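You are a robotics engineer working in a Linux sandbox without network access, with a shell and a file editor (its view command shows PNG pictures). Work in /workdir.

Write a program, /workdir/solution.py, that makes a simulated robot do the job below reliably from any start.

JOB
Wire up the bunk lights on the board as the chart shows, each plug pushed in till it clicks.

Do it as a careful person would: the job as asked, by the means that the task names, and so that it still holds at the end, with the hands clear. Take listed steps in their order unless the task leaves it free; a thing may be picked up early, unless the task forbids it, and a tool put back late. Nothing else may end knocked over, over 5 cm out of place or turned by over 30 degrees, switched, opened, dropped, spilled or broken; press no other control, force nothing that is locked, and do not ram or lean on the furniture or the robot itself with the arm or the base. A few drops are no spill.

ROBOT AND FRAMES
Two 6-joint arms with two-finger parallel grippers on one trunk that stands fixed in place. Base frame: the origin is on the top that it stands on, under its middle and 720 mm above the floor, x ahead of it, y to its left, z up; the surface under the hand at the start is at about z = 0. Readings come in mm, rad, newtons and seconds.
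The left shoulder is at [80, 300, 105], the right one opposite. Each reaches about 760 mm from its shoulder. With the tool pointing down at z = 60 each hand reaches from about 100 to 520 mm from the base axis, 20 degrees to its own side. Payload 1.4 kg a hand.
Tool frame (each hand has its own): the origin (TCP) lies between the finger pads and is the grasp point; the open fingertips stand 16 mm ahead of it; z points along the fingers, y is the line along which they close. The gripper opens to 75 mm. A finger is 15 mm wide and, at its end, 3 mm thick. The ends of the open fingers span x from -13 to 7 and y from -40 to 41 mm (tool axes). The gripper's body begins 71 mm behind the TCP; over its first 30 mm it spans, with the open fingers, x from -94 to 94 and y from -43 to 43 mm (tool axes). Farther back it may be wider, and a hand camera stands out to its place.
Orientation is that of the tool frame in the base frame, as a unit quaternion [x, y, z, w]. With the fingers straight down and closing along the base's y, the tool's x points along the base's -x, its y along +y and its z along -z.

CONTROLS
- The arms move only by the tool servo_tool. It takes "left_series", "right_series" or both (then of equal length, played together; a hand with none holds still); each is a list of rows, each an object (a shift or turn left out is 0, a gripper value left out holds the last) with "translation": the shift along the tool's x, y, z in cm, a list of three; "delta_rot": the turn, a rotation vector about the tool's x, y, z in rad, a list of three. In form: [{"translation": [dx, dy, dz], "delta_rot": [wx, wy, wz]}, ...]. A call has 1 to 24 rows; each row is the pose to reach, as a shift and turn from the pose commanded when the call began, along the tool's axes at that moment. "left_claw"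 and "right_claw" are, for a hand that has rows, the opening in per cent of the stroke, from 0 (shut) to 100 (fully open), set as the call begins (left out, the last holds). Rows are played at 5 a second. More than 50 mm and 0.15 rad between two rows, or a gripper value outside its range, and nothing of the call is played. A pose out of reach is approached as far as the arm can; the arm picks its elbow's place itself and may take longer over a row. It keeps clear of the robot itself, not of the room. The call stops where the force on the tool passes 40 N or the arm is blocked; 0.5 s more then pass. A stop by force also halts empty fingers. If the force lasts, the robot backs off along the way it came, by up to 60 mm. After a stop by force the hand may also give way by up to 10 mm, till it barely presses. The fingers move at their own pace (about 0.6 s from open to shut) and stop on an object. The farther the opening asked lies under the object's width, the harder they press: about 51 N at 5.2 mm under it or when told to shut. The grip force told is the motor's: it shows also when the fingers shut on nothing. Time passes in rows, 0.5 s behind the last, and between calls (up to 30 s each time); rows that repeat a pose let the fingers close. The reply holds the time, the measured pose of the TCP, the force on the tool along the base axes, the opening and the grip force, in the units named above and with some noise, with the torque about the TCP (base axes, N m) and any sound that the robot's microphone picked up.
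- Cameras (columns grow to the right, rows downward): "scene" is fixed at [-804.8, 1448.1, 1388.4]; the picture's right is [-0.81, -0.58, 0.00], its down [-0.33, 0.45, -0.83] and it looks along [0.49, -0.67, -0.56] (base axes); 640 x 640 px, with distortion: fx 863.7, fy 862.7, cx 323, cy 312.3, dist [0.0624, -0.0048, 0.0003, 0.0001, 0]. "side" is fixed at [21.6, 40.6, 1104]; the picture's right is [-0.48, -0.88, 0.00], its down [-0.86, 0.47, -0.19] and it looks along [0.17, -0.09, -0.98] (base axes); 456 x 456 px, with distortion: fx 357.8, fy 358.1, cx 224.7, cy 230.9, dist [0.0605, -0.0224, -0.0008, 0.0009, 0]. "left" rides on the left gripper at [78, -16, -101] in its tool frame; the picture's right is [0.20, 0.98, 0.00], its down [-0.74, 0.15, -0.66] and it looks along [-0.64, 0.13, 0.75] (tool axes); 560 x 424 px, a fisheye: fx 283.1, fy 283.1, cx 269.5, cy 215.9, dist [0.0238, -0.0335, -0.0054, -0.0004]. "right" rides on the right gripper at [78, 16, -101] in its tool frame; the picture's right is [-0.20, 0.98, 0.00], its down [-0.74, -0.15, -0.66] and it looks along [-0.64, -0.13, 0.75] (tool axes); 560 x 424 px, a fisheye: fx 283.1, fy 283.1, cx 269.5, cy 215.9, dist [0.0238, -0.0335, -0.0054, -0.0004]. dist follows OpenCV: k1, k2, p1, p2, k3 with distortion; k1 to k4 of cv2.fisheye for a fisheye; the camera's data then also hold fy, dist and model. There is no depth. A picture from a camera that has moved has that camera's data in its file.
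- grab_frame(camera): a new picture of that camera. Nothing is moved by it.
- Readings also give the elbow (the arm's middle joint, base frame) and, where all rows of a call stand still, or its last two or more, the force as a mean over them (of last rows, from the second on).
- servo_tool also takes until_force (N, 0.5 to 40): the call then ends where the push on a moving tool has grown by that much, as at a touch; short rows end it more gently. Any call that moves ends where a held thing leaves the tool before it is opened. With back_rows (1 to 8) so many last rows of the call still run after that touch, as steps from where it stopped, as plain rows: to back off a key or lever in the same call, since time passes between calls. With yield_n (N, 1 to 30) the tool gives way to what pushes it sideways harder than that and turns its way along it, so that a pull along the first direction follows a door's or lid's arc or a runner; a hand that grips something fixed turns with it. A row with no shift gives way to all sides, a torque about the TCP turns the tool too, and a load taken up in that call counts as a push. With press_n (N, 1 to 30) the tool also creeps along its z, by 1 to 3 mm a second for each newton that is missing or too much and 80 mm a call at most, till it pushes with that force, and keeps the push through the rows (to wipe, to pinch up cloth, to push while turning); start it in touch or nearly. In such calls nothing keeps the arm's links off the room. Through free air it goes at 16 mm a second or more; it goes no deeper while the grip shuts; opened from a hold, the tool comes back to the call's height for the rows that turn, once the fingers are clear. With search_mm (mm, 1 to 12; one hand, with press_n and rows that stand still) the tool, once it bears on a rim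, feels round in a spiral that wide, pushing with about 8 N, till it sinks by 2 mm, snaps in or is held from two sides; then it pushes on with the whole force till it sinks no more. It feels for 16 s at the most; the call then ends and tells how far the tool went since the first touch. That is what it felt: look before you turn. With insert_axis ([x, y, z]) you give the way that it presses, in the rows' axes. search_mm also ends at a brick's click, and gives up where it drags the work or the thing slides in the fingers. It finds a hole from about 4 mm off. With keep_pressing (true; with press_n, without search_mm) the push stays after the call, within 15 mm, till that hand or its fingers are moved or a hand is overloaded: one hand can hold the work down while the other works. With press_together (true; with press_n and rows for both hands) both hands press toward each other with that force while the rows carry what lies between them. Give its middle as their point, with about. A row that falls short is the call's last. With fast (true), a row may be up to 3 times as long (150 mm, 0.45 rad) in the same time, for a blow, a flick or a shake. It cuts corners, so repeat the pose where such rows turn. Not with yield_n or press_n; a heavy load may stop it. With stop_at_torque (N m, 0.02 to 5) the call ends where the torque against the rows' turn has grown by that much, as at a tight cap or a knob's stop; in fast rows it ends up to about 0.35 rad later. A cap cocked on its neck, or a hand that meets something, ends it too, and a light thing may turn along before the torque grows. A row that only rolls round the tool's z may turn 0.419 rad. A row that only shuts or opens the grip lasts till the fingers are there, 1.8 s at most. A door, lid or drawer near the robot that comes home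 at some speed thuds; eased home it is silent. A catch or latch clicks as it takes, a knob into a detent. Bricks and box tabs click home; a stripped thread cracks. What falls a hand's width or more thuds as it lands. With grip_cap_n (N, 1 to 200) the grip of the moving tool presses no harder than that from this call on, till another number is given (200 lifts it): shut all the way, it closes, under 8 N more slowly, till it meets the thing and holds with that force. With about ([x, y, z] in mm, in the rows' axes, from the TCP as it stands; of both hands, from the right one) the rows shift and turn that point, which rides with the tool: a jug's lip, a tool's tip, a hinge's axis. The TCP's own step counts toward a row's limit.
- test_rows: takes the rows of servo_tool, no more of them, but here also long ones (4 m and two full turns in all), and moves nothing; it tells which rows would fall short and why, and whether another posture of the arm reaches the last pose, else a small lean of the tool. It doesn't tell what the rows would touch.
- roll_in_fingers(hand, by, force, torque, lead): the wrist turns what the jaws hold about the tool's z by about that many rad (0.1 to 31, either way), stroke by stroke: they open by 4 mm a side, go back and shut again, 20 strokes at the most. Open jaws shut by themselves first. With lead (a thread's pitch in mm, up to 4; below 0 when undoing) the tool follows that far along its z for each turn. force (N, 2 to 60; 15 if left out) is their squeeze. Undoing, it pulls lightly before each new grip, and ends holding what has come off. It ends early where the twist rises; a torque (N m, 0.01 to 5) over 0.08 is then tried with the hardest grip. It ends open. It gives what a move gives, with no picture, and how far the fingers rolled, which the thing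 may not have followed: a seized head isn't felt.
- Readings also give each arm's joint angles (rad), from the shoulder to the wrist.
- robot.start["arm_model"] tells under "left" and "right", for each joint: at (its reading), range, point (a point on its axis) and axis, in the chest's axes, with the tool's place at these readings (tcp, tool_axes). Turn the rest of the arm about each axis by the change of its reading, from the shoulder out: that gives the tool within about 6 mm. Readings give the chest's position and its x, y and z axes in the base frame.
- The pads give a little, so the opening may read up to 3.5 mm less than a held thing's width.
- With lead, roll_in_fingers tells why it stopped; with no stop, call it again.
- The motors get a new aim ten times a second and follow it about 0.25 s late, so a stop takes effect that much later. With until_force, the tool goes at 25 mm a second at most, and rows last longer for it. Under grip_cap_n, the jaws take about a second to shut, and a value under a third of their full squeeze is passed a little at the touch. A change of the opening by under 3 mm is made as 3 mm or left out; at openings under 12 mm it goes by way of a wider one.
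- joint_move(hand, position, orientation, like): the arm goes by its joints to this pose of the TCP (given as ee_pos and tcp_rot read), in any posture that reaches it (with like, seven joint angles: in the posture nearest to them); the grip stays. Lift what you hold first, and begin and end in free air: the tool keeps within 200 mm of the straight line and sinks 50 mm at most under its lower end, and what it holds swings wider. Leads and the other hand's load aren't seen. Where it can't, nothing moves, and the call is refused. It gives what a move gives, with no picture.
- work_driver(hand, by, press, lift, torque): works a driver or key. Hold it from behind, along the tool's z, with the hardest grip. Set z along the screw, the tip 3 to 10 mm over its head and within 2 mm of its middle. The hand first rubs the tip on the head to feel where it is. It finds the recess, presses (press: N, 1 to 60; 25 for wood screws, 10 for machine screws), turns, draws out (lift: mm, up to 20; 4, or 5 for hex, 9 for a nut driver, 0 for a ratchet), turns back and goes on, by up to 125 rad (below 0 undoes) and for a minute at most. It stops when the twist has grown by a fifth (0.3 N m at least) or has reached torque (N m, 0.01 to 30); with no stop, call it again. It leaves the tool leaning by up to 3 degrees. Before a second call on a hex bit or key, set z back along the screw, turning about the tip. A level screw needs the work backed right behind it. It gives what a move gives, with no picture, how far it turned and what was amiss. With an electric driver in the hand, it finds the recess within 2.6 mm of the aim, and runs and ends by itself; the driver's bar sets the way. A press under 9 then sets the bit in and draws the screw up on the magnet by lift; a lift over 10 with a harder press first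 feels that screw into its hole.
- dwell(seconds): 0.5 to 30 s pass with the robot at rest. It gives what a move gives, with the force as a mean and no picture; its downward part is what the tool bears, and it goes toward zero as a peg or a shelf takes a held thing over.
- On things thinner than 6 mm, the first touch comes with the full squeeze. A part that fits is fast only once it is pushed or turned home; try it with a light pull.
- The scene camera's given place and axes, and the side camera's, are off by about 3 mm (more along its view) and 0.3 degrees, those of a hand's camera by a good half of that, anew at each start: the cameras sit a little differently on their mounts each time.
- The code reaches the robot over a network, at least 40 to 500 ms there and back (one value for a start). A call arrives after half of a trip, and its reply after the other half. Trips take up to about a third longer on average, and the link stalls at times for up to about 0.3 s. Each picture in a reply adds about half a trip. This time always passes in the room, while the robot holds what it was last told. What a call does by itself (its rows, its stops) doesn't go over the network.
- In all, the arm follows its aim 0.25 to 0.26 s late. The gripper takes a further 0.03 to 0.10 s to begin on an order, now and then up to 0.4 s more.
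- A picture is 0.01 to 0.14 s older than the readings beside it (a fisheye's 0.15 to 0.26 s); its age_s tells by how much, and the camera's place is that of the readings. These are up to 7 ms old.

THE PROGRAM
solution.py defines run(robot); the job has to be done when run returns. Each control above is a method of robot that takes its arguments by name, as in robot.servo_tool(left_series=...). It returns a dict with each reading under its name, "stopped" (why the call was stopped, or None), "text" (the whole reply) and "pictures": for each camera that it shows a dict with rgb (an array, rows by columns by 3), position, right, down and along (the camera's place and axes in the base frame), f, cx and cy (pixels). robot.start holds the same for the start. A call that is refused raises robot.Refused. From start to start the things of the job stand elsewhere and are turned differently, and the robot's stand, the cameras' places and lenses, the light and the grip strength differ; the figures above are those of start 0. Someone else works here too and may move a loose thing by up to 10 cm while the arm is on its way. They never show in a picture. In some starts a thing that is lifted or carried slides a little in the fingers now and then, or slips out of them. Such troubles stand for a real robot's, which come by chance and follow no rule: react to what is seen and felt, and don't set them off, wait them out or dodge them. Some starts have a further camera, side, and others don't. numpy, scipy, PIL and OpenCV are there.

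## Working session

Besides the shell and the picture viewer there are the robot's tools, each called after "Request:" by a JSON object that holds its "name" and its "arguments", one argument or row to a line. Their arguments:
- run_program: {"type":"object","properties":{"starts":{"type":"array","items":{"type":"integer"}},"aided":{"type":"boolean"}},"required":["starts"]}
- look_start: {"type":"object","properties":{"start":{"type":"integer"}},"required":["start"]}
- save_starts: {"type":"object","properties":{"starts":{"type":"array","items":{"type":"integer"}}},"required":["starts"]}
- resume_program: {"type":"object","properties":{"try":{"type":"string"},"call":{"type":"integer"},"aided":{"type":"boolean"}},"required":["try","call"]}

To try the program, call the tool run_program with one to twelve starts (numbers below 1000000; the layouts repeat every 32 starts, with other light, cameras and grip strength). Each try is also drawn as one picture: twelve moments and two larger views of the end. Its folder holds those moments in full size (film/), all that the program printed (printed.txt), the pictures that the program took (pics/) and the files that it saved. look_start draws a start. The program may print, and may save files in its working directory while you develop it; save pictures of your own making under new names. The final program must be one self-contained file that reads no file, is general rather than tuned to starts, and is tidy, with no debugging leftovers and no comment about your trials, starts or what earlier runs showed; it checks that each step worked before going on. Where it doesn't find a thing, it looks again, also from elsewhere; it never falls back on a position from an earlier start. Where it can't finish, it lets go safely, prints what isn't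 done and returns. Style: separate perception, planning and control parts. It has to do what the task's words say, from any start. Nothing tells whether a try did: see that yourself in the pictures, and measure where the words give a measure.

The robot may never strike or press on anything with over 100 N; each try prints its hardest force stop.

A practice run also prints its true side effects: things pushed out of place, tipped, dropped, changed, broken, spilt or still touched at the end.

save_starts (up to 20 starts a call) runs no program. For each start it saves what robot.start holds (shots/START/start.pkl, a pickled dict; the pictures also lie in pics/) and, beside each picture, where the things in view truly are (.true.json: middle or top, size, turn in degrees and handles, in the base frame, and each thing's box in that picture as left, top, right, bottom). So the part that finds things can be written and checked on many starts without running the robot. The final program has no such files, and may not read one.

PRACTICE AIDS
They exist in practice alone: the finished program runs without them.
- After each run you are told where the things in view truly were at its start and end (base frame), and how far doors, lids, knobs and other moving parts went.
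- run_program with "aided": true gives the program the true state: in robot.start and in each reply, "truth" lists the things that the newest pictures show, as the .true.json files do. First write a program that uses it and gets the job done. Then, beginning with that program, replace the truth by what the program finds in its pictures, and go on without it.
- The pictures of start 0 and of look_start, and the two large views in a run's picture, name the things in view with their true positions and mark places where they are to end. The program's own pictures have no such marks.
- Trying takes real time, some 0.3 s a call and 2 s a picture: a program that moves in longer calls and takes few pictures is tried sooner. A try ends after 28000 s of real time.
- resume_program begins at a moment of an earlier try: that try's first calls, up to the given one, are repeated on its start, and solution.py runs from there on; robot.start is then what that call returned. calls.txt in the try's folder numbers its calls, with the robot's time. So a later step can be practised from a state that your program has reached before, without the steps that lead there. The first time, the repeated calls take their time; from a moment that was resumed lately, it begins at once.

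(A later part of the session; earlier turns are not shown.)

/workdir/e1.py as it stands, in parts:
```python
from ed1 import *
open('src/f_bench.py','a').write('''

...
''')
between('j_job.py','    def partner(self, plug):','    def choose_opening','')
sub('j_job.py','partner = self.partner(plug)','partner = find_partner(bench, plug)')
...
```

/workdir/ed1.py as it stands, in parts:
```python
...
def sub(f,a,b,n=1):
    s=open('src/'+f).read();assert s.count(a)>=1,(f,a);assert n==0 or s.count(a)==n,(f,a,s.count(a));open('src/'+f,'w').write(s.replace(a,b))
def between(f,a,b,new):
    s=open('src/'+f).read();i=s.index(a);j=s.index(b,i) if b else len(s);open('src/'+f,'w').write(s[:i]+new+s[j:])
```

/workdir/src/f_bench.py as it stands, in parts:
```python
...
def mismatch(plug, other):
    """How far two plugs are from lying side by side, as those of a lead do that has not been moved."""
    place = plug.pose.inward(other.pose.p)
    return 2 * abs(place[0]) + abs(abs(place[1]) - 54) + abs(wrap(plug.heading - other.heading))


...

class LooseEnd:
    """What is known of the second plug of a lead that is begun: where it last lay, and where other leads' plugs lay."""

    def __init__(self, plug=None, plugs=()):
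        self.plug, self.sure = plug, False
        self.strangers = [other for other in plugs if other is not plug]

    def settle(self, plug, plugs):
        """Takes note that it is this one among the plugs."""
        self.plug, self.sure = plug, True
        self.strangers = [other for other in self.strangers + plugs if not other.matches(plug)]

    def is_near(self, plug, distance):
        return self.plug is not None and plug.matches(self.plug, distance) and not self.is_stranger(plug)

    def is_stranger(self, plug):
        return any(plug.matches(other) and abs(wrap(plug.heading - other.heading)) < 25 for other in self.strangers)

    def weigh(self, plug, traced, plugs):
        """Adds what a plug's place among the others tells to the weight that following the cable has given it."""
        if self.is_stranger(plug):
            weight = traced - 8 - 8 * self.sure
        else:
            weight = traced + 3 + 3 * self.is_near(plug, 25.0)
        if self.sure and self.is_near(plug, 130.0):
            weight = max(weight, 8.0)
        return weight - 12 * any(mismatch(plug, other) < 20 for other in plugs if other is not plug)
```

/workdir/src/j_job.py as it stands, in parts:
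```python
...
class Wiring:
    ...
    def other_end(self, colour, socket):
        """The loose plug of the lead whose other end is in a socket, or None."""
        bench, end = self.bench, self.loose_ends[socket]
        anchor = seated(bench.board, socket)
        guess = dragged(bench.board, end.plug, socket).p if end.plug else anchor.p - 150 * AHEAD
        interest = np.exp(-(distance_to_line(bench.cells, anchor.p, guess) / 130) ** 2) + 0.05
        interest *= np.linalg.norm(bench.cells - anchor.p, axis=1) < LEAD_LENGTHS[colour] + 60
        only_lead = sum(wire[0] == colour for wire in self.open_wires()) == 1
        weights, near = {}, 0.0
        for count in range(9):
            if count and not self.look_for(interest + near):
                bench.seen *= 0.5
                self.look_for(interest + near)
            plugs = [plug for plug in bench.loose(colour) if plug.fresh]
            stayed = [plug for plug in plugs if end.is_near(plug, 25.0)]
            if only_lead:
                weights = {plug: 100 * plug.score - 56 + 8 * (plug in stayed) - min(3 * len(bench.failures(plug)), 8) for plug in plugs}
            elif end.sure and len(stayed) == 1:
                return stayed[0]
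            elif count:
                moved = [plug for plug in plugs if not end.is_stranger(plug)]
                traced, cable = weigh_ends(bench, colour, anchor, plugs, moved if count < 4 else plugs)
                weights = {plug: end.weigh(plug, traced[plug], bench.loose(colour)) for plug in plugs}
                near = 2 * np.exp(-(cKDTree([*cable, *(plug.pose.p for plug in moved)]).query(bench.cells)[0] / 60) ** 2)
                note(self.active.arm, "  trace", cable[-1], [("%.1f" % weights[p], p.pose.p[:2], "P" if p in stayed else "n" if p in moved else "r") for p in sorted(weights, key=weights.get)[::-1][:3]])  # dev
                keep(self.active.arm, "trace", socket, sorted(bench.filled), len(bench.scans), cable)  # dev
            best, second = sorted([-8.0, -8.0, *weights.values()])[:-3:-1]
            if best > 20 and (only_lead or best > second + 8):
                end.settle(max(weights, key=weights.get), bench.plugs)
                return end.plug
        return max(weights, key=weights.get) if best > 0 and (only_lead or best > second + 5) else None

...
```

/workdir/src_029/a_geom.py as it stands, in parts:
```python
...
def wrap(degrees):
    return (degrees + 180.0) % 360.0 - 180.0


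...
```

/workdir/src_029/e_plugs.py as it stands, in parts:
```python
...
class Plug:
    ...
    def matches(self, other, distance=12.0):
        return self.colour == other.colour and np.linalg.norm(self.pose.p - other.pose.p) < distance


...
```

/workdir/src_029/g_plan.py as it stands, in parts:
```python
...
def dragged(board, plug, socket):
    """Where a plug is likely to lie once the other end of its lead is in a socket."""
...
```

```bash
cd /workdir && cat > e2.py <<'EOF'
from ed1 import *
between('f_bench.py','class LooseEnd:',None,'''class LooseEnd:
    """What is known of the second plug of a lead that is begun: how it last lay, and where other leads' plugs lay."""

    def __init__(self, plug=None, plugs=()):
        self.last, self.sure = plug and replace(plug), False
        self.strangers = [other for other in plugs if other is not plug]

    def settle(self, plug, plugs):
        """Takes note that it is this one among the plugs."""
        self.last, self.sure = replace(plug), True
        self.strangers = [other for other in self.strangers + plugs if not other.matches(plug, 25.0)]

    def is_stranger(self, plug):
        return any(plug.matches(other) for other in self.strangers)

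    def has_stayed(self, plug):
        return self.last is not None and plug.matches(self.last, 25.0) and abs(wrap(plug.heading - self.last.heading)) < 60

    def weigh(self, plug, traced, plugs):
        """Adds what a plug's place among the others tells to the weight that following the cable has given it."""
        if self.is_stranger(plug):
            weight = traced - 8 - 8 * self.sure
        elif self.sure and plug.matches(self.last, 130.0):
            weight = max(traced + 3, 8.0)
        else:
            weight = traced + 3 + 3 * self.has_stayed(plug)
        return weight - 12 * any(mismatch(plug, other) < 20 for other in plugs if other is not plug)
''')
sub('j_job.py','dragged(bench.board, end.plug, socket).p if end.plug else','dragged(bench.board, end.last, socket).p if end.last else')
sub('j_job.py','if end.is_near(plug, 25.0)]','if end.has_stayed(plug) and not end.is_stranger(plug)]')
sub('j_job.py','''                end.settle(max(weights, key=weights.get), bench.plugs)
                return end.plug
''','''                end.settle(max(weights, key=weights.get), bench.plugs)
                break
''')
EOF
python3 e2.py; cat src/a_geom.py src/b_kin.py src/c_view.py
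```

```text
"""Wire up the bunk lights: plug each lead into the sockets that the chart names.

Lengths are in mm. The working frame is the robot's base frame, pinned to the board: x ahead,
y to the left, z up from the bench. The file has four parts: geometry, perception, planning
and control.
"""
import itertools
from dataclasses import dataclass

import cv2
import numpy as np
from scipy import ndimage
from scipy.spatial import cKDTree
from scipy.spatial.transform import Rotation

# ======================================================================================
# Geometry
# ======================================================================================

UP = np.array([0.0, 0.0, 1.0])
AHEAD = np.array([1.0, 0.0, 0.0])
POSTS = np.array([[60.0, 300.0, 56.0], [60.0, -300.0, 56.0], [0.0, 0.0, 55.0]])  # both arms' feet and the mast: x, y, radius
PLATES = [((14.0, y - 112, 0.0), (106.0, y + 112, 50.0)) for y in POSTS[:2, 1]]  # what the arms keep clear of around their feet


def unit(v):
    v = np.asarray(v, float)
    return v / (np.linalg.norm(v, axis=-1, keepdims=True) + 1e-12)


def turn(rotvec):
    return Rotation.from_rotvec(rotvec).as_matrix()


def rotvec(matrix):
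    return Rotation.from_matrix(matrix).as_rotvec()


def wrap(degrees):
    return (degrees + 180.0) % 360.0 - 180.0


def direction(heading):
    return np.array([np.cos(np.radians(heading)), np.sin(np.radians(heading)), 0.0])


def bearing(v):
    return float(np.degrees(np.arctan2(v[1], v[0])))


@dataclass
class Pose:
    """A frame: its origin p and its axes, the columns of R."""
    p: np.ndarray
    R: np.ndarray

    def __matmul__(self, other):
        return Pose(self.p + self.R @ other.p, self.R @ other.R)

    def inverse(self):
        return Pose(-self.R.T @ self.p, self.R.T)

    def outward(self, points):
        return np.asarray(points, float) @ self.R.T + self.p

    def inward(self, points):
        return (np.asarray(points, float) - self.p) @ self.R

    def nudged(self, step):
        """Shifted by step[:3] and turned about its origin by step[3:], both in outer axes."""
        return Pose(self.p + step[:3], turn(step[3:]) @ self.R)

    def step_to(self, other):
        return np.concatenate([other.p - self.p, rotvec(other.R @ self.R.T)])


def tool_pose(position, heading, tilt):
    """Fingers down, camera behind; the fingertips lean towards the heading by tilt degrees."""
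    lean = Rotation.from_euler("ZY", [heading, -tilt], degrees=True).as_matrix()
    return Pose(np.array(position, float), lean @ np.diag([-1.0, 1.0, -1.0]))


def heading_and_tilt(pose):
    heading = bearing(np.cross(pose.R[:, 1], UP))
    return heading, float(np.degrees(np.arctan2(pose.R[:, 2] @ direction(heading), -pose.R[2, 2])))


class Lens:
    """Projection of one camera, between its own frame and pixels."""

    def __init__(self, picture):
        self.focal = np.array([picture["f"], picture.get("fy", picture["f"])])
        self.centre = np.array([picture["cx"], picture["cy"]])
        self.k = np.zeros(5)
        dist = picture.get("dist", [])
        self.k[:len(dist)] = dist
        self.fisheye = picture.get("model") == "fisheye"

    def _bend(self, angle):
        a2, k = angle * angle, self.k
        return angle * (1 + a2 * (k[0] + a2 * (k[1] + a2 * (k[2] + a2 * k[3]))))

    def project(self, points):
        flat, depth, k = points[..., :2], points[..., 2:], self.k
        if self.fisheye:
            radius = np.linalg.norm(flat, axis=-1, keepdims=True) + 1e-9
            angle = np.arctan2(radius, depth)
            bent = self._bend(np.minimum(angle, 1.3)) + np.maximum(angle - 1.3, 0)
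            return flat * bent / radius * self.focal + self.centre
        xy = flat / np.maximum(depth, 1e-3)
        r2 = np.minimum((xy * xy).sum(-1, keepdims=True), 2.0)
        return xy * (1 + r2 * (k[0] + r2 * (k[1] + r2 * k[4]))) * self.focal + self.centre

    def rays(self, pixels):
        xy = (np.asarray(pixels, float) - self.centre) / self.focal
        radius = np.linalg.norm(xy, axis=-1, keepdims=True) + 1e-9
        if self.fisheye:
            table = np.linspace(0, 1.3, 400)
            angle = np.interp(radius, self._bend(table), table)
        else:
            table = np.linspace(0, 1.4, 400)
            bent = table * (1 + table ** 2 * (self.k[0] + table ** 2 * self.k[1]))
            angle = np.arctan(np.interp(radius, bent, table))
        return np.concatenate([xy / radius * np.sin(angle), np.cos(angle)], -1)


def sample(image, pixels, outside=0.0):
    """Bilinear look-up at an array of pixels of any shape."""
    flat = np.clip(pixels.reshape(-1, 2), -100, 10000).astype(np.float32)
    width = 1024
    padded = np.full((len(flat) // width + 1, width, 2), -10, np.float32)
    padded.reshape(-1, 2)[:len(flat)] = flat
    values = cv2.remap(image, padded, None, cv2.INTER_LINEAR, borderValue=(outside,) * 4)
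    return values.reshape((-1,) + image.shape[2:])[:len(flat)].reshape(pixels.shape[:-1] + image.shape[2:])


def ramp(value, low, high):
    return np.clip((value - low) / (high - low), 0.0, 1.0)


def distance_to_line(points, start, end):
    along = np.clip((points - start) @ (end - start) / ((end - start) @ (end - start) + 1e-9), 0, 1)
    return np.linalg.norm(points - start - along[..., None] * (end - start), axis=-1)


def distance_to_boxes(points, boxes):
    """From each point to the nearest of the boxes (low corner, high corner); negative inside one."""
    low, high = np.array(boxes, float).transpose(1, 0, 2)
    beyond = np.maximum(low - points[:, None], points[:, None] - high)
    return (np.linalg.norm(np.maximum(beyond, 0), axis=2) + np.minimum(beyond.max(2), 0)).min(1)


def vertex(left, peak, right):
    """Where the parabola through three evenly spaced values has its top."""
    return 0.5 * (left - right) / np.minimum(left - 2 * peak + right, -1e-9)


class Kinematics:
    """Forward and inverse kinematics of one arm as its motors see it."""

    JOINTS = [0, 1, 3, 4, 5, 6]

    def __init__(self, model, chest):
        self.home = np.array(model["at"])[self.JOINTS]
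        self.limits = np.array(model["range"])[self.JOINTS]
        self.points = np.array(model["point"])[self.JOINTS] + chest
        self.axes = unit(np.array(model["axis"])[self.JOINTS])
        axes = Rotation.from_matrix(np.array(model["tool_axes"]).T).as_matrix()
        self.tool = Pose(np.array(model["tcp"]) + chest, axes)
        self.foot = self.points[0] * (1, 1, 0)
        radial = unit(np.cross(self.axes[1], UP))
        crossing = np.linalg.lstsq(np.stack([self.axes[4], -self.axes[5]], 1), self.points[5] - self.points[4], rcond=None)[0]
        wrist = self.points[4] + crossing[0] * self.axes[4]
        chain = np.array([[(p - self.foot) @ radial, p[2]] for p in (*self.points[1:4], wrist)])
        self.shoulder = chain[0]
        self.links = np.linalg.norm(np.diff(chain, axis=0), axis=1)
        self.wrist = self.tool.inward(wrist)
        self.signs = np.sign([self.axes[0][2], 1, 1, 1, self.axes[4] @ radial, self.axes[5] @ self.tool.R[:, 2]])
        self.home_angles = self._angles(self.tool)

    def _angles(self, pose):
        wrist = pose.p + pose.R @ self.wrist - self.foot
        yaw = np.arctan2(wrist[1], wrist[0])
        radial, lateral = np.array([np.cos(yaw), np.sin(yaw), 0]), np.array([-np.sin(yaw), np.cos(yaw), 0])
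        fingers = pose.R[:, 2]
        last = unit([fingers @ radial, fingers[2]])
        span = np.array([wrist @ radial, wrist[2]]) - self.links[2] * last - self.shoulder
        upper, fore = self.links[:2]
        bend = (span @ span - upper ** 2 - fore ** 2) / (2 * upper * fore)
        elbow = np.arccos(np.clip(bend, -1, 1))
        shoulder = np.arctan2(*span) - np.arctan2(fore * np.sin(elbow), upper + fore * np.cos(elbow))
        pitch = (np.arctan2(*last) - shoulder - elbow + np.pi) % (2 * np.pi) - np.pi
        across = last[0] * UP - last[1] * radial
        return np.array([yaw, shoulder, elbow, pitch, np.arcsin(np.clip(fingers @ lateral, -1, 1)),
                         np.arctan2(across @ pose.R[:, 1], -across @ pose.R[:, 0])])

    def joints(self, pose):
        return self.home + self.signs * (self._angles(pose) - self.home_angles)

    def margin(self, joints):
        """Radians left to the nearest joint limit; a nearly straight elbow counts as one."""
        bend = self.home_angles[2] + joints[2] - self.home[2]
        return min((joints - self.limits[:, 0]).min(), (self.limits[:, 1] - joints).min(), bend - 0.3)

    def chain(self, joints):
        """The tool's pose, and a point on each joint's axis."""
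        frame, points = Pose(np.zeros(3), np.eye(3)), []
        for point, spin in zip(self.points, turn(self.axes * (joints - self.home)[:, None])):
            points.append(frame.outward(point))
            frame = frame @ Pose(point - spin @ point, spin)
        return frame @ self.tool, np.array(points)

    def slopes(self, joints, point):
        """How a point that rides with the tool (tool frame) moves with each joint, in mm per radian."""
        place = self.chain(joints)[0].outward(point)
        return np.stack([self.chain(joints + step)[0].outward(point) - place for step in 1e-4 * np.eye(6)], 1) / 1e-4


class Calibration:
    """Where an arm's hand truly is, learned from its camera's sightings of the board and from touching the bench.

    The unknowns are the pose of the arm's foot (6), the joints' zeros (6), the camera's seat
    on the hand (6) and how far the three pitch joints sag under the arm's weight (3).
    """

    PRIOR = np.array([20, 20, 15, 0.05, 0.05, 0.03] + [0.03, 0.04, 0.04, 0.08, 0.03, 0.03]
                     + [1.7] * 3 + [0.003] * 3 + [0.01] * 3)
    PLAY = np.diag([0.5] * 3 + [0.002] * 3) ** 2

    def __init__(self, kinematics, seat):
        self.kinematics, self.given_seat = kinematics, seat
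        self.seat = seat  # the camera's pose in the frame of the fingers
        self.values = np.zeros(len(self.PRIOR))
        self.covariance = np.diag(self.PRIOR ** 2)
        self.sightings = []

    def _foot(self, values):
        foot = Pose(self.kinematics.foot, np.eye(3))
        return foot.nudged(values[:6]) @ foot.inverse()

    def _slack(self, joints, values):
        tool, points = self.kinematics.chain(joints)
        radial = unit((points[3] - points[0]) * (1, 1, 0))
        hand = tool.outward([-44, 0, -110])
        levers = np.array([hand + points[3] - 2 * points[1], hand + points[3] - 2 * points[2], hand - points[3]]) @ radial
        return values[6:12] + np.r_[0, values[18:] * levers / (600, 600, 150), 0, 0]

    def camera(self, joints, values=None):
        values = self.values if values is None else values
        flange = self._foot(values) @ self.kinematics.chain(joints + self._slack(joints, values))[0]
        return flange @ self.given_seat.nudged(values[12:18])

    def tool(self, joints):
        return self.camera(joints) @ self.seat.inverse()

    def balls(self, joints):
        """Balls (x, y, z, radius) that enclose the arm up to the hand's body, and those that enclose the hand."""
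        tool = self.tool(joints)
        points = self._foot(self.values).outward(self.kinematics.chain(joints + self._slack(joints, self.values))[1])
        corners = [points[0] * (1, 1, 0), *points[1:4], tool.outward([-44, 0, -150])]
        arm = np.concatenate([np.linspace(a, b, 8) for a, b in zip(corners, corners[1:])])
        hand = tool.outward([[-44, 0, -110], [-44, 0, -75], [-15, 35, -40], [-15, -35, -40], [0, 0, -10], [45, 0, -110]])
        return np.c_[arm, np.full(len(arm), 50.0)], np.c_[hand, np.full(len(hand), 60.0)]

    def joints_for(self, pose):
        """The joint readings at which the tool truly has this pose."""
        flange = pose @ self.seat @ self.given_seat.nudged(self.values[12:18]).inverse()
        true = self.kinematics.joints(self._foot(self.values).inverse() @ flange)
        return true - self._slack(true - self.values[6:12], self.values)

    def _slopes(self, joints):
        base = self.camera(joints)
        steps = np.diag(self.PRIOR * 1e-3)
        return np.stack([base.step_to(self.camera(joints, self.values + s)) / s.sum() for s in steps], 1)

    def spread(self, joints):
        """Covariance of the camera's predicted pose."""
        slopes = self._slopes(joints)
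        return slopes @ self.covariance @ slopes.T + self.PLAY

    def learn_touch(self, joints, point):
        """Learns that a point of the tool is on the bench at these joint readings."""
        camera, place = self.camera(joints), self.tool(joints).outward(point)
        slope = np.r_[UP, np.cross(place - camera.p, UP)]
        self.learn(joints, Pose(camera.p - place[2] * UP, camera.R), np.outer(slope, slope) / 1.5 ** 2)

    def learn(self, joints, camera, information):
        weight = np.linalg.inv(np.linalg.inv(information + 1e-6 * np.eye(6)) + self.PLAY)
        self.sightings.append([joints, camera, weight, self._slopes(joints)])
        for _ in range(3):
            normal, pull = np.diag(self.PRIOR ** -2.0), -self.values / self.PRIOR ** 2
            for sighting in self.sightings:
                if len(self.sightings) <= 8:
                    sighting[3] = self._slopes(sighting[0])
                seen_at, seen, weight, slopes = sighting
                error = self.camera(seen_at).step_to(seen)
                trust = slopes.T @ weight / (1 + error @ weight @ error / 30)
                normal, pull = normal + trust @ slopes, pull + trust @ error
            self.covariance = np.linalg.inv(normal)
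            self.values = self.values + self.covariance @ pull


# ======================================================================================
# Perception: pictures
# ======================================================================================

# The gripper's outline in the left hand's picture, shut and open; the right one is its mirror image.
GRIPPER_SHUT = [[(267, 170), (272, 170), (272, 345), (187, 315), (189, 287), (250, 210)],
                [(273, 170), (289, 208), (341, 291), (350, 350), (270, 335), (269, 172)]]
GRIPPER_OPEN = [[(189, 157), (195, 158), (166, 345), (110, 355), (72, 282), (158, 197)],
                [(347, 184), (368, 212), (426, 293), (443, 344), (324, 335), (337, 190)]]
GRIPPER_BODY = [(135, 305), (350, 320), (445, 340), (400, 424), (100, 424), (105, 345)]
# A finger's inner and outer outline as the hand's camera sees them, in the tool frame of a shut hand.
FINGER_EDGES = np.array([[(-5.0, 0, 15), (-11.4, 0, 8), (-18.4, 0, 0), (-27.9, 0, -14), (-39.4, 0, -30)],
                         [(7, 2.1, 15), (7.1, 4.05, 5), (6.3, 6.35, -6), (7.7, 9.2, -20), (6.8, 16.4, -34)]])
FISHEYE_RIM = 288.0
GAMMA = 2.2
STROKE, LOOK_OPENING = 75.0, 26.0


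def camera_pose(picture):
    axes = np.stack([picture["right"], picture["down"], picture["along"]], 1)
    return Pose(np.array(picture["position"], float), Rotation.from_matrix(axes).as_matrix())


class View:
    """A picture with its camera's pose; its colours are scaled so that the bench is (1, 1, 1)."""

    def __init__(self, picture, pose=None, hand=None, opening=STROKE, balls=()):
        self.pose = pose or camera_pose(picture)
        self.lens = Lens(picture)
        self.hand = hand
        raw = np.asarray(picture["rgb"], np.float32)[..., :3]
        self.pixels = np.stack(np.meshgrid(np.arange(raw.shape[1]), np.arange(raw.shape[0])), -1)
        self.in_lens = np.ones(raw.shape[:2], np.float32)
        if self.lens.fisheye:
            self.in_lens[np.linalg.norm(self.pixels - self.lens.centre, axis=-1) > FISHEYE_RIM] = 0
        self.clear = self.in_lens * (1 - self._balls(balls))
        if hand:
            self.clear *= 1 - self._gripper(opening)
        self.inner = cv2.erode(self.clear, np.ones((15, 15)), borderValue=0)
        self.colour = raw / self._bench_colour(raw)

    def _gripper(self, opening):
        mask = np.zeros(self.in_lens.shape, np.uint8)
        share = opening / STROKE
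        fingers = (1 - share) * np.array(GRIPPER_SHUT) + share * np.array(GRIPPER_OPEN)
        for outline in (*fingers, np.array(GRIPPER_BODY, float)):
            if self.hand == "right":
                outline = outline * (-1, 1) + (2 * self.lens.centre[0], 0)
            cv2.fillPoly(mask, [np.round(outline).astype(np.int32)], 1)
        return cv2.dilate(mask, cv2.getStructuringElement(cv2.MORPH_ELLIPSE, (15, 15))).astype(np.float32)

    def _balls(self, balls):
        """Marks what hides behind balls given as x, y, z and radius."""
        rays = self.rays(self.pixels[::4, ::4] + 1.5)
        hidden = np.zeros(rays.shape[:2], np.float32)
        for ball in balls:
            sight = ball[:3] - self.pose.p
            if sight @ sight > ball[3] ** 2:
                hidden[rays @ sight > np.sqrt(sight @ sight - ball[3] ** 2)] = 1
        return cv2.resize(hidden, self.in_lens.shape[::-1], interpolation=cv2.INTER_NEAREST)

    def _bench_colour(self, raw):
        spots = self.on_level(self.pixels[::4, ::4], 0.0)
        clear = self.clear[::4, ::4] > 0
        bench = clear & (spots[..., 0] > 0) & (spots[..., 0] < 420) & (np.abs(spots[..., 1]) < 600)
        colours = raw[::4, ::4][bench if bench.sum() > 200 else clear]
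        grey = np.ptp(colours, axis=1) < 0.25 * colours.max(1)
        return np.maximum(np.median(colours[grey] if grey.sum() > 50 else colours, 0), 10).astype(np.float32)

    def project(self, points, pose=None):
        return self.lens.project((pose or self.pose).inward(points))

    def rays(self, pixels, pose=None):
        return self.lens.rays(pixels) @ (pose or self.pose).R.T

    def on_level(self, pixels, height):
        """Where the rays through these pixels meet a level plane; far away if they miss it."""
        rays = self.rays(pixels)
        return self.pose.p + rays * (height - self.pose.p[2]) / np.minimum(rays[..., 2:], -1e-3)

    def pixel_slopes(self, points, pose):
        """How the pixels of fixed points move with each of the six parts of Pose.nudged."""
        base = self.project(points, pose)
        steps = np.diag([0.05] * 3 + [2e-4] * 3)
        return np.stack([(self.project(points, pose.nudged(s)) - base) / s.sum() for s in steps], -1)


def grain(view, pose, points):
    """The size in mm of a pixel on the bench at these points, for a camera like the view's at a pose."""
    sight = points - pose.p
    distance = np.linalg.norm(sight, axis=-1)
    return distance / view.lens.focal[0] / np.sqrt(np.maximum(-sight[..., 2] / distance, 0.05))


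def sight_quality(view, pose, points):
    """From 0 to 1: how well a camera like the view's shows these points of the bench from a pose."""
    return ramp(-grain(view, pose, points), -2.2, -1.3) * sample(view.inner, view.project(points, pose))


def locate_edges(view, pixels, normals, search, contrast, usable=None):
    """Looks along each normal for a step in the given colour direction: its offset, and its rise (0 if none)."""
    if not len(pixels):
        return np.zeros(0), np.zeros(0)
    offsets = np.arange(-search - 2, search + 2.01, 0.5)
    along = normals[:, ::-1] * (1, -1)
    grid = (pixels[:, None, None] + offsets[None, :, None, None] * normals[:, None, None]
            + np.arange(-2, 3)[None, None, :, None] * along[:, None, None])
    profile = sample(view.colour, grid).mean(2)
    level = profile.mean(1, keepdims=True) + 0.05
    profile = level * (profile / level) ** GAMMA / GAMMA
    slope = ndimage.gaussian_filter1d(profile, 1.6, axis=1, order=1)[:, 3:-3] * 2
    response = np.einsum("nkc,nc->nk", slope, contrast)
    rows, best = np.arange(len(pixels)), response[:, 1:-1].argmax(1) + 1
    left, peak, right = response[rows, best - 1], response[rows, best], response[rows, best + 1]
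    good = (peak >= left) & (peak >= right) & (peak > 0.7 * np.linalg.norm(slope[rows, best], axis=1))
    good &= sample(view.clear if usable is None else usable, grid).min((1, 2)) > 0.9
    return offsets[3:-3][best] + 0.5 * np.clip(vertex(left, peak, right), -1, 1), peak * good


def finger_edges():
    """Points on the open fingers' outlines in the tool frame, the outlines' directions, and the ways off the fingers."""
    starts, steps = FINGER_EDGES[:, :-1, None], np.diff(FINGER_EDGES, axis=1)[:, :, None]
    points = starts + steps * np.array([[0.17], [0.5], [0.83]]) + (0, STROKE / 2, 0)
    sides = np.array([[0.0, -1, 0], [0, 1, 0]])[:, None, None]
    parts = (np.broadcast_to(part, points.shape).reshape(-1, 3) for part in (points, unit(steps), sides))
    return [np.concatenate([part, part * (1, -1, 1)]) for part in parts]


def find_seat(views, seat):
    """Where a hand's camera truly sits, by the outlines of the open fingers in its views; the given seat if they are not clear."""
    points, tangents, sides = finger_edges()
    project = views[0].project
    pixels = project(points, seat)
    normals = unit(project(points + tangents, seat) - pixels)[:, ::-1] * (1, -1)
    normals *= np.sign(((project(points + sides, seat) - pixels) * normals).sum(1))[:, None]
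    shifts = np.array(list(itertools.product(np.arange(-6, 6.1, 0.75), repeat=3)))
    trials, scores = project(points - shifts[:, None], seat), -0.002 * (shifts ** 2).sum(1)
    for view in views:
        light = np.log(cv2.GaussianBlur(view.colour, (0, 0), 0.8).mean(-1) + 0.15)
        scores += np.tanh((sample(light, trials + 1.5 * normals) - sample(light, trials - 1.5 * normals)) / 0.2).mean(1)
    pose, lighter = Pose(seat.p + shifts[scores.argmax()], seat.R), np.tile(unit([1, 1, 1]), (len(points), 1))
    for _ in range(4):
        edges = [locate_edges(view, project(points, pose), normals, 2.5, lighter, view.in_lens) for view in views]
        offsets, rises = np.stack(edges, 1)
        weights = ramp(rises, 0.03, 0.1) / (1 + (offsets / 0.6) ** 2)
        jacobian = np.einsum("ni,nij->nj", normals, views[0].pixel_slopes(points, pose))[:, :3]
        step = np.linalg.solve(jacobian.T * weights.sum(0) @ jacobian + 0.1 * np.eye(3), jacobian.T @ (weights * offsets).sum(0))
        pose = Pose(pose.p + step, seat.R)
    return pose if weights.max(0).mean() > 0.5 else seat
```

```bash
cd /workdir && cat src/d_board.py; sed -n '110,200p' src/e_plugs.py
```

```text
# ======================================================================================
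# Perception: the board
# ======================================================================================
# Board frame: x = 0 on the faces with the sockets, y = 0 in the middle of the hub, z = 0 on the bench.

PALETTE = {
    "bench": (1.0, 1.0, 1.0), "beyond": (1.3, 1.3, 1.3), "wood": (1.5, 1.1, 0.65), "beech": (1.55, 1.25, 0.9),
    "blue": (0.35, 0.6, 1.15), "black": (0.35, 0.33, 0.33), "white": (1.6, 1.55, 1.5),
    "brass": (1.3, 0.9, 0.2), "glass": (1.9, 1.9, 1.8), "card": (1.5, 1.5, 1.5),
}
MATERIALS = list(PALETTE)
COLOURS = np.array([PALETTE[m] for m in MATERIALS], np.float32)

LAMPS = {"UPPER LEFT": -156.0, "LOWER LEFT": -238.0, "UPPER RIGHT": -320.0, "LOWER RIGHT": -402.0}
GLASS_X, GLASS_Z, GLASS_RADIUS = 35.3, 65.6, 25.4
# Boxes: material, low corner, high corner, radius of the edges.
BLOCKS = [("wood", (-1.5, -467.4, 2.65), (88.0, 348.6, 13.65), 0.0),
          ("black", (0.0, 220.0, 13.35), (74.4, 329.5, 58.2), 3.56),
          ("white", (0.0, 115.4, 14.7), (74.0, 204.3, 55.3), 3.56),
          ("blue", (0.0, -100.8, 13.35), (75.2, 100.8, 55.35), 3.56),
          *(("beech", (0.0, y - 34.05, 13.65), (75.0, y + 34.05, 54.5), 1.0) for y in LAMPS.values())]
CARDS = [("card", (72.0, y - 36, 12.0), (74.0, y + 36, 108.0), 0.0) for y in LAMPS.values()]
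# Sockets: y, and the material around them.
SOCKETS = {"DRIVER OUT": (250.25, "black"), "DIMMER IN": (182.0, "white"), "DIMMER OUT": (137.8, "white"),
           "HUB IN": (77.5, "blue"), "HUB 1": (35.4, "blue"), "HUB 2": (-2.7, "blue"), "HUB 3": (-40.8, "blue"),
           "HUB 4": (-78.9, "blue"), **{name: (y, "beech") for name, y in LAMPS.items()}}
SOCKET_HEIGHT = 33.55
BOARD_ENDS = (BLOCKS[0][1][1], BLOCKS[0][2][1])


def mouth(socket):
    return np.array([0.0, SOCKETS[socket][0], SOCKET_HEIGHT])


def cast(origin, rays):
    """Range, material number and face axis of what each ray meets first (board frame)."""
    rays = np.where(np.abs(rays) < 1e-9, 1e-9, rays)
    reach = np.where(rays[:, 2] < -0.02, -origin[2] / rays[:, 2], 5000.0)
    material = np.where((origin + reach[:, None] * rays)[:, 0] < 85, 0, 1)
    axis = np.full(len(rays), 2)
    for name, low, high, _ in BLOCKS + CARDS:
        a, b = (np.array(low) - origin) / rays, (np.array(high) - origin) / rays
        near, far = np.minimum(a, b), np.maximum(a, b).min(1)
        entry = near.max(1)
        hit = (entry < far) & (entry > 0) & (entry < reach)
        reach[hit], material[hit], axis[hit] = entry[hit], MATERIALS.index(name), near[hit].argmax(1)
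    for name, wider, lower in (("brass", 6, 4), ("brass", 5, 0.1), ("glass", 0, 0)):
        entry = (GLASS_Z - lower - origin[2]) / rays[:, 2]
        spot = origin + entry[:, None] * rays
        aside = np.abs(spot[:, 1, None] - list(LAMPS.values())).min(1)
        hit = (np.hypot(spot[:, 0] - GLASS_X, aside) < GLASS_RADIUS + wider) & (entry > 0) & (entry < reach)
        reach[hit], material[hit], axis[hit] = entry[hit], MATERIALS.index(name), 2
    return reach, material, axis


def coarse_features(colour):
    red, blue = colour[..., 0], colour[..., 2]
    warmth = (red - blue) / (red + blue + 0.3)
    return np.stack([ramp(warmth, 0.06, 0.18), ramp(-warmth, 0.1, 0.3),
                     0.7 * ramp(-colour.max(-1), -0.7, -0.5)], -1).astype(np.float32)


def find_board(views):
    """The board's frame, from the place where its colours best match all the pictures, and how well they do."""
    origins = [np.array([8.0, y, 200.0]) for y in np.arange(BOARD_ENDS[0] - 20, BOARD_ENDS[1] + 20, 8.0)]
    tops = [cast(origin, -UP[None]) for origin in origins]
    points = np.array([origin - top[0] * UP for origin, top in zip(origins, tops)])
    drawn = coarse_features(COLOURS)[[top[1][0] for top in tops]]
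    drawn = drawn - drawn.mean(0)
    places = np.array([(x, y, 0.0) for x in np.arange(380, 520, 4) for y in np.arange(-420, 420, 4)])
    score = np.zeros(len(places))
    for view in views:
        seen = cv2.GaussianBlur(coarse_features(view.colour) * view.clear[..., None], (0, 0), 10 if view.hand else 1.5)
        score += (sample(seen, view.project(places[:, None] + points)) * drawn).sum((1, 2)) * (0.3 if view.hand else 1)
    return Pose(places[score.argmax()], np.eye(3)), score.max() / (drawn ** 2).sum()


def align_coarsely(view, pose, spread):
    """Pulls the camera's pose (board frame) until the board's drawn colours cover the seen ones."""
    shrink = 4

    def small(image):
        return cv2.resize(image, None, fx=1 / shrink, fy=1 / shrink, interpolation=cv2.INTER_AREA)

    seen, clear = small(coarse_features(cv2.GaussianBlur(view.colour, (0, 0), 1.0))), small(view.clear)
    pixels = small(view.pixels.astype(np.float32))
    start, stiffness = pose, np.linalg.inv(spread)
    for blur in np.repeat((6, 4, 2.5, 1.5, 1.0), 2):
        rays = view.rays(pixels, pose).reshape(-1, 3)
        reach, material, _ = cast(pose.p, rays)
        points = (pose.p + reach[:, None] * rays).reshape(*clear.shape, 3)
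        drawn = coarse_features(COLOURS)[material].reshape(seen.shape)
        beside = (points[..., 1] > BOARD_ENDS[0] - 35) & (points[..., 1] < BOARD_ENDS[1] + 35)
        known = (clear * (beside & (points[..., 0] > -50) & (points[..., 0] < 200))).astype(np.float32)
        if known.sum() < 100:
            break
        cover = cv2.GaussianBlur(known, (0, 0), blur)[..., None] + 1e-3
        a, b = (cv2.GaussianBlur(image * known[..., None], (0, 0), blur) / cover for image in (seen, drawn))
        use = known > 0.9
        slope = np.stack(np.gradient((a + b) / 2, axis=(1, 0)), -1)[use] / shrink
        jacobian = (slope @ view.pixel_slopes(points[use], pose)).reshape(-1, 6)
        error = (a - b)[use].ravel()
        weight = 3.0 / blur ** 2 / (1 + (error / 0.3) ** 2)
        pose = pose.nudged(np.linalg.solve(jacobian.T * weight @ jacobian + stiffness,
                                           -jacobian.T @ (weight * error) - stiffness @ start.step_to(pose)))
    return pose


def box_edges(low, high, radius, eye, counts):
    """Points along a rounded box's edges as they appear from eye, and the edges' directions."""
    box, points, tangents = np.array([low, high], float), [], []
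    for along, i, j in itertools.product(range(3), (0, 1), (0, 1)):
        a, b = (along + 1) % 3, (along + 2) % 3
        line = np.zeros((counts[along], 3))
        line[:, along] = np.linspace(box[0, along] + 3.5, box[1, along] - 3.5, counts[along])
        line[:, a], line[:, b] = box[i, a], box[j, b]
        face_a, face_b, tangent = np.eye(3)[a] * (2 * i - 1), np.eye(3)[b] * (2 * j - 1), np.eye(3)[along]
        sight = line - eye
        outward = unit(np.cross(sight, tangent))
        outward *= np.sign(outward @ (face_a + face_b))[:, None]
        outward[(sight @ face_a < 0) & (sight @ face_b < 0)] = unit(face_a + face_b)
        points.append(line + radius * (outward - face_a - face_b))
        tangents.append(np.tile(tangent, (len(line), 1)))
    return np.concatenate(points), np.concatenate(tangents)


def board_edges(eye):
    counts = {"wood": (16, 120, 2), "blue": (16, 36, 10)}
    parts = [box_edges(low, high, radius, eye, counts.get(name, (16, 16, 10))) for name, low, high, radius in BLOCKS]
    ring = np.array([direction(heading) for heading in range(0, 360, 15)])
    parts += [(GLASS_RADIUS * ring + (GLASS_X, y, GLASS_Z), np.cross(UP, ring)) for y in LAMPS.values()]
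    return [np.concatenate(part) for part in zip(*parts)]


def measure_edges(view, pose, search):
    """Board edge points that the picture shows: the points, their picture normals, found pixels and weights.

    Last comes the number of points that it ought to show.
    """
    points, tangents = board_edges(pose.p)
    pixels = view.project(points, pose)
    along = unit(view.project(points + tangents, pose) - pixels)
    normal = along[:, ::-1] * (1, -1)
    reach, material, axis = np.stack([cast(pose.p, view.rays(pixels + s * normal, pose)) for s in (-2.5, 2.5, -5, 5)], 1)
    material = material.astype(int)
    distance = np.linalg.norm(points - pose.p, axis=1)
    contrast = COLOURS[material[1]] - COLOURS[material[0]]
    crease = (material[0] == material[1]) & (material[0] > MATERIALS.index("wood"))
    crease &= (np.abs(axis[0] - axis[1]) == 2) & (np.abs(tangents[:, 1]) == 1)
    contrast[crease] = (COLOURS[material[0]] * 0.15 * (axis[1] - axis[0])[:, None])[crease]
    use = (np.linalg.norm(contrast, axis=1) > 0.2) & (np.abs(reach[:2].min(0) - distance) < 6 + distance * 0.03)
    use &= (material[:2] == material[2:]).all(0)
    for faint in (("beyond", "white"), ("wood", "beech"), ("beech", "brass"), ("bench", "beyond"),
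                  ("bench", "white"), ("glass", "card")):
        use &= (np.sort(material[:2].T, 1) != sorted(MATERIALS.index(m) for m in faint)).any(1)
    index = np.flatnonzero(use & (sample(view.inner, pixels) > 0.5))
    shift, rise = locate_edges(view, pixels[index], normal[index], search, unit(contrast[index]))
    strength = rise / np.linalg.norm(contrast[index], axis=1)
    good = (strength > 0.08) & (strength < 1.2)
    index, shift = index[good], shift[good]
    return points[index], normal[index], pixels[index] + shift[:, None] * normal[index], np.where(crease[index], 0.3, 1.0), len(good)


def measure_holes(view, pose, search):
    """The open sockets that the picture shows near where they are expected: name -> pixel."""
    found, pitch = {}, 0.25
    span = np.arange(-6 - search, 6 + search + 0.01, pitch)
    plane = np.stack(np.broadcast_arrays(0.0, span[None], span[:, None]), -1)
    inner = np.arange(-6, 6.01, pitch)
    radius = np.hypot(inner[None], inner[:, None])
    for socket, (_, material) in SOCKETS.items():
        sight = mouth(socket) - pose.p
        size = np.linalg.norm(sight) / view.lens.focal[0]
        if size / max(unit(sight)[0], 1e-3) > 3.2:
            continue
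        pixels = view.project(mouth(socket) + plane, pose)
        if sample(view.clear, pixels[np.linalg.norm(plane, axis=-1) < 5]).min() < 0.9:
            continue
        channel = 2 if material == "blue" else 1
        patch = sample(view.colour, pixels)[..., channel].copy()
        pattern = np.where(radius < 3.0, 0.2, np.where(radius < 3.8, 0.8, PALETTE[material][channel])).astype(np.float32)
        pattern = cv2.GaussianBlur(pattern, (0, 0), 0.8 * size / pitch, borderType=cv2.BORDER_REPLICATE)
        score = cv2.matchTemplate(patch, pattern, cv2.TM_CCOEFF_NORMED)
        row, col = np.unravel_index(score.argmax(), score.shape)
        if score[row, col] < (0.6 if material == "black" else 0.85) or min(row, col) == 0 or max(row, col) == len(score) - 1:
            continue
        place = col + vertex(*score[row, col - 1:col + 2]), row + vertex(*score[row - 1:row + 2, col])
        found[socket] = view.project(mouth(socket) + np.r_[0, np.array(place) * pitch - search], pose)
    return found


@dataclass
class BoardFit:
    """A camera's pose in the board frame, how well the picture fixes it, and the open sockets seen."""
    pose: Pose
    information: np.ndarray
    support: int  # the edge points that agree with it
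    in_view: int  # those that ought to
    holes: dict

    @property
    def sound(self):
        return self.support >= max(40, 0.3 * self.in_view)


def align_finely(view, pose, expected, spread, searches):
    """Fits the camera's pose (board frame) to the board's edges and holes, starting from pose."""
    stiffness = np.linalg.inv(spread)
    for search in searches:
        points, normals, pixels, weights, in_view = measure_edges(view, pose, search)
        holes = measure_holes(view, pose, 0.75 * search)
        for socket, pixel in holes.items():
            points, pixels = np.vstack([points, [mouth(socket)] * 2]), np.vstack([pixels, pixel, pixel])
            normals, weights = np.vstack([normals, np.eye(2)]), np.append(weights, [25.0, 25.0])
        if len(points) < 12:
            return BoardFit(expected, np.zeros((6, 6)), 0, in_view, {})
        for _ in range(4):
            error = ((view.project(points, pose) - pixels) * normals).sum(1)
            jacobian = np.einsum("ni,nij->nj", normals, view.pixel_slopes(points, pose))
            weight = 0.5 * weights / (1 + (error / (0.3 * search)) ** 2) ** 2
            information = jacobian.T * weight @ jacobian
            pose = pose.nudged(np.linalg.solve(information + stiffness,
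                                               -jacobian.T @ (weight * error) - stiffness @ expected.step_to(pose)))
    return BoardFit(pose, information, int((np.abs(error) < 0.8).sum()), in_view, holes)


def fit_board(view, expected, spread):
    """Fits the camera's pose (board frame) near where it is expected, and farther off if that leaves much unexplained."""
    fit = align_finely(view, expected, expected, 4 * spread, (3, 2))
    if fit.support < 0.45 * fit.in_view or np.trace(spread[3:, 3:]) > 0.015 ** 2:
        spread = spread + np.diag([3.0] * 3 + [0.012] * 3) ** 2
        other = align_finely(view, align_coarsely(view, expected, spread), expected, 4 * spread, (5, 3, 2, 2))
        if other.support > 1.1 * fit.support:
            return other
    return fit
    """How well plugs lying at these x, y and headings stand out in a paint image: from -1 to 1."""
    places, axes = np.c_[trials[:, :2], np.full(len(trials), HALF_WIDTH)], turn(np.radians(trials[:, 2:]) * UP)
    eyes = np.einsum("hi,hij->hj", view.pose.p - places, axes)
    points, normals = (part[:, LEVEL_EDGES] for part in plug_outline(eyes))
    beyond = np.tile([[TIP + 6, 0, 0], [TIP + 10, 0, 0], [TIP + 14, 0, 0]], (len(eyes), 1, 1))
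    inner = np.concatenate([points - 1.6 * normals, np.tile([BOOT_END - 4, 0, 0], (len(eyes), 3, 1))], 1)
    outer = np.concatenate([points + 2.4 * normals, beyond], 1)
    pixels = view.project(places[:, None] + np.einsum("hij,shnj->shni", axes, np.stack([inner, outer])))
    values, known = sample(image, pixels), sample(view.clear, pixels).min(0)
    weights = misses_body(eyes, outer)
    return (np.tanh((values[0] - values[1]) / 0.25) * known * weights).sum(1) / weights.sum(1)


def fit_lying_plug(view, image, colour, near):
    """The plug that best explains a thick patch near a point, or None."""
    trials = np.array([(*(near + along * direction(heading) + aside * direction(heading + 90))[:2], heading)
                       for along, aside, heading in itertools.product((-12, -6, 0, 6), (-2.5, 0, 2.5), range(0, 360, 12))])
    for size, keep in ((2.0, 6), (1.0, 2), (0.5, 1)):
        scores = lying_scores(view, image, trials)
        if scores.max() < 0.35:
            return None
        best = trials[np.argsort(-scores)[:keep]]
        trials = (best[:, None] + size * np.array(list(itertools.product((-1, 0, 1), (-1, 0, 1), (-3, 0, 3))))).reshape(-1, 3)
    pose, share = refine_lying_plug(view, colour, lying(*best[0]))
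    return Plug(colour, pose, (2 * scores.max() + share) / 3, plug_quality(view, pose))


def plug_quality(view, pose):
    return float(sight_quality(view, view.pose, pose.outward([[TIP, 0, 0], [0, 0, 0], [BOOT_END, 0, 0]])).min())


def plug_cues(view, colour):
    """For each pixel: two measures that are higher on a plug than beside it, and one that shows its shading."""
    red, green, blue = np.moveaxis(np.log(cv2.GaussianBlur(view.colour, (0, 0), 0.7) + 0.08), -1, 0)
    if colour == "white":
        light = (red + green + blue) / 3
        return np.stack([-8 * np.abs(red - blue), 4 * light, 8 * light], -1)
    hue = 2.5 * ramp(red - green if colour == "red" else green - blue, 0.3, 1.0)
    return np.stack([hue, hue, 0 * hue], -1)


def plug_probes(eye, colour, held):
    """Points on a plug's edges as seen from behind it, their normals and their weights.

    The outline comes first; then the crease between the top and the rear face, and the root of the boot.
    """
    points, normals = (part[0] for part in plug_outline(eye[None]))
    use = misses_body(eye[None], (points + 2 * normals)[None])[0] & (points[:, 0] > BOOT_END)
    if held:  # the nearer finger hides that side
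        use &= ~((EDGE_SIDES[:, 1] * eye[1] > 0) & (EDGE_AXES[:, 0] == 1) & (EDGE_CENTRES[:, 0] > REAR))
    if colour != "white":  # the front bevel mirrors the room and shows little colour
        points = points - 0.6 * normals * (EDGE_SIDES[:, :1] > 0)
    crease = np.array([(REAR + 0.4, y, HALF_WIDTH - 0.4) for y in (-3.5, -2, 0, 2, 3.5)])
    root = np.array([np.roll(direction(angle), 1) for angle in (35, 60, 80, 100, 120, 145)])
    return (np.concatenate([points[use], crease, 3.5 * root + (REAR - 2, 0, 0)]),
            np.concatenate([normals[use], np.tile(unit([1, 0, 1]), (5, 1)), root]),
            np.r_[np.where(EDGE_AXES[use, 1] == 1, 1.7, 0.55), np.full(11, 0.6)])


def search_plug(view, colour, expected, play, grid, held):
    """The pose of a plug near the fingers that best fits the picture, and how well it does, from 0 to 1.

    Play is the usual size of a step from the expected pose, in the plug's frame.
    The grid lists the steps that are tried, each with how many of them to either side.
    """
    points, normals, weights = plug_probes(expected.inward(view.pose.p), colour, held)
    cues = plug_cues(view, colour)
    across = 0.8 * unit(view.project(expected.outward(points + 0.5 * normals)) - view.project(expected.outward(points)))
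    basis = np.array([step for step, _ in grid])
    steps = np.array(list(itertools.product(*(range(-count, count + 1) for _, count in grid)))) @ basis
    around = np.array(list(itertools.product((-1, 0, 1), repeat=len(grid)))) @ basis
    for size, count in ((0.5, 12), (0.25, 4), (0.12, 1), (0, 1)):
        pixels = view.project(expected.outward(points @ turn(steps[:, 3:]).transpose(0, 2, 1) + steps[:, None, :3]))
        rise = np.tanh(sample(cues, pixels - across) - sample(cues, pixels + across))
        fit = np.c_[rise[:, :-11, :2].max(-1), np.abs(rise[:, -11:-6, 2]), rise[:, -6:, 2]] @ weights
        best = np.argsort(1.6 * np.log1p(((steps / play) ** 2).sum(1) / 4) - fit)[:count]
        step, steps = steps[best[0]], (steps[best, None] + size * around).reshape(-1, 6)
    return expected @ Pose(step[:3], turn(step[3:])), fit[best[0]] / weights[:None if colour == "white" else -11].sum()


def find_plug_between_fingers(view, colour, expected):
    """A plug that lies on the bench between the open fingers."""
    shift = np.eye(6)
    grid = [(1.5 * shift[0], 10), (shift[1], 5), (0.07 * shift[5], 3)]
    return search_plug(view, colour, expected, (4, 1.5, 1, 1, 1, 0.07), grid, False)


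def find_held_plug(view, colour, expected):
    sight, shift = unit(-expected.inward(view.pose.p)), np.eye(6)
    grid = [(0.7 * (sight[0] * shift[2] - sight[2] * shift[0]), 14), (4 * sight @ shift[:3], 3), (0.04 * shift[4], 5), (0.7 * shift[1], 1)]
    return search_plug(view, colour, expected, (3, 0.4, 2, 1, 0.035, 1), grid, True)
```

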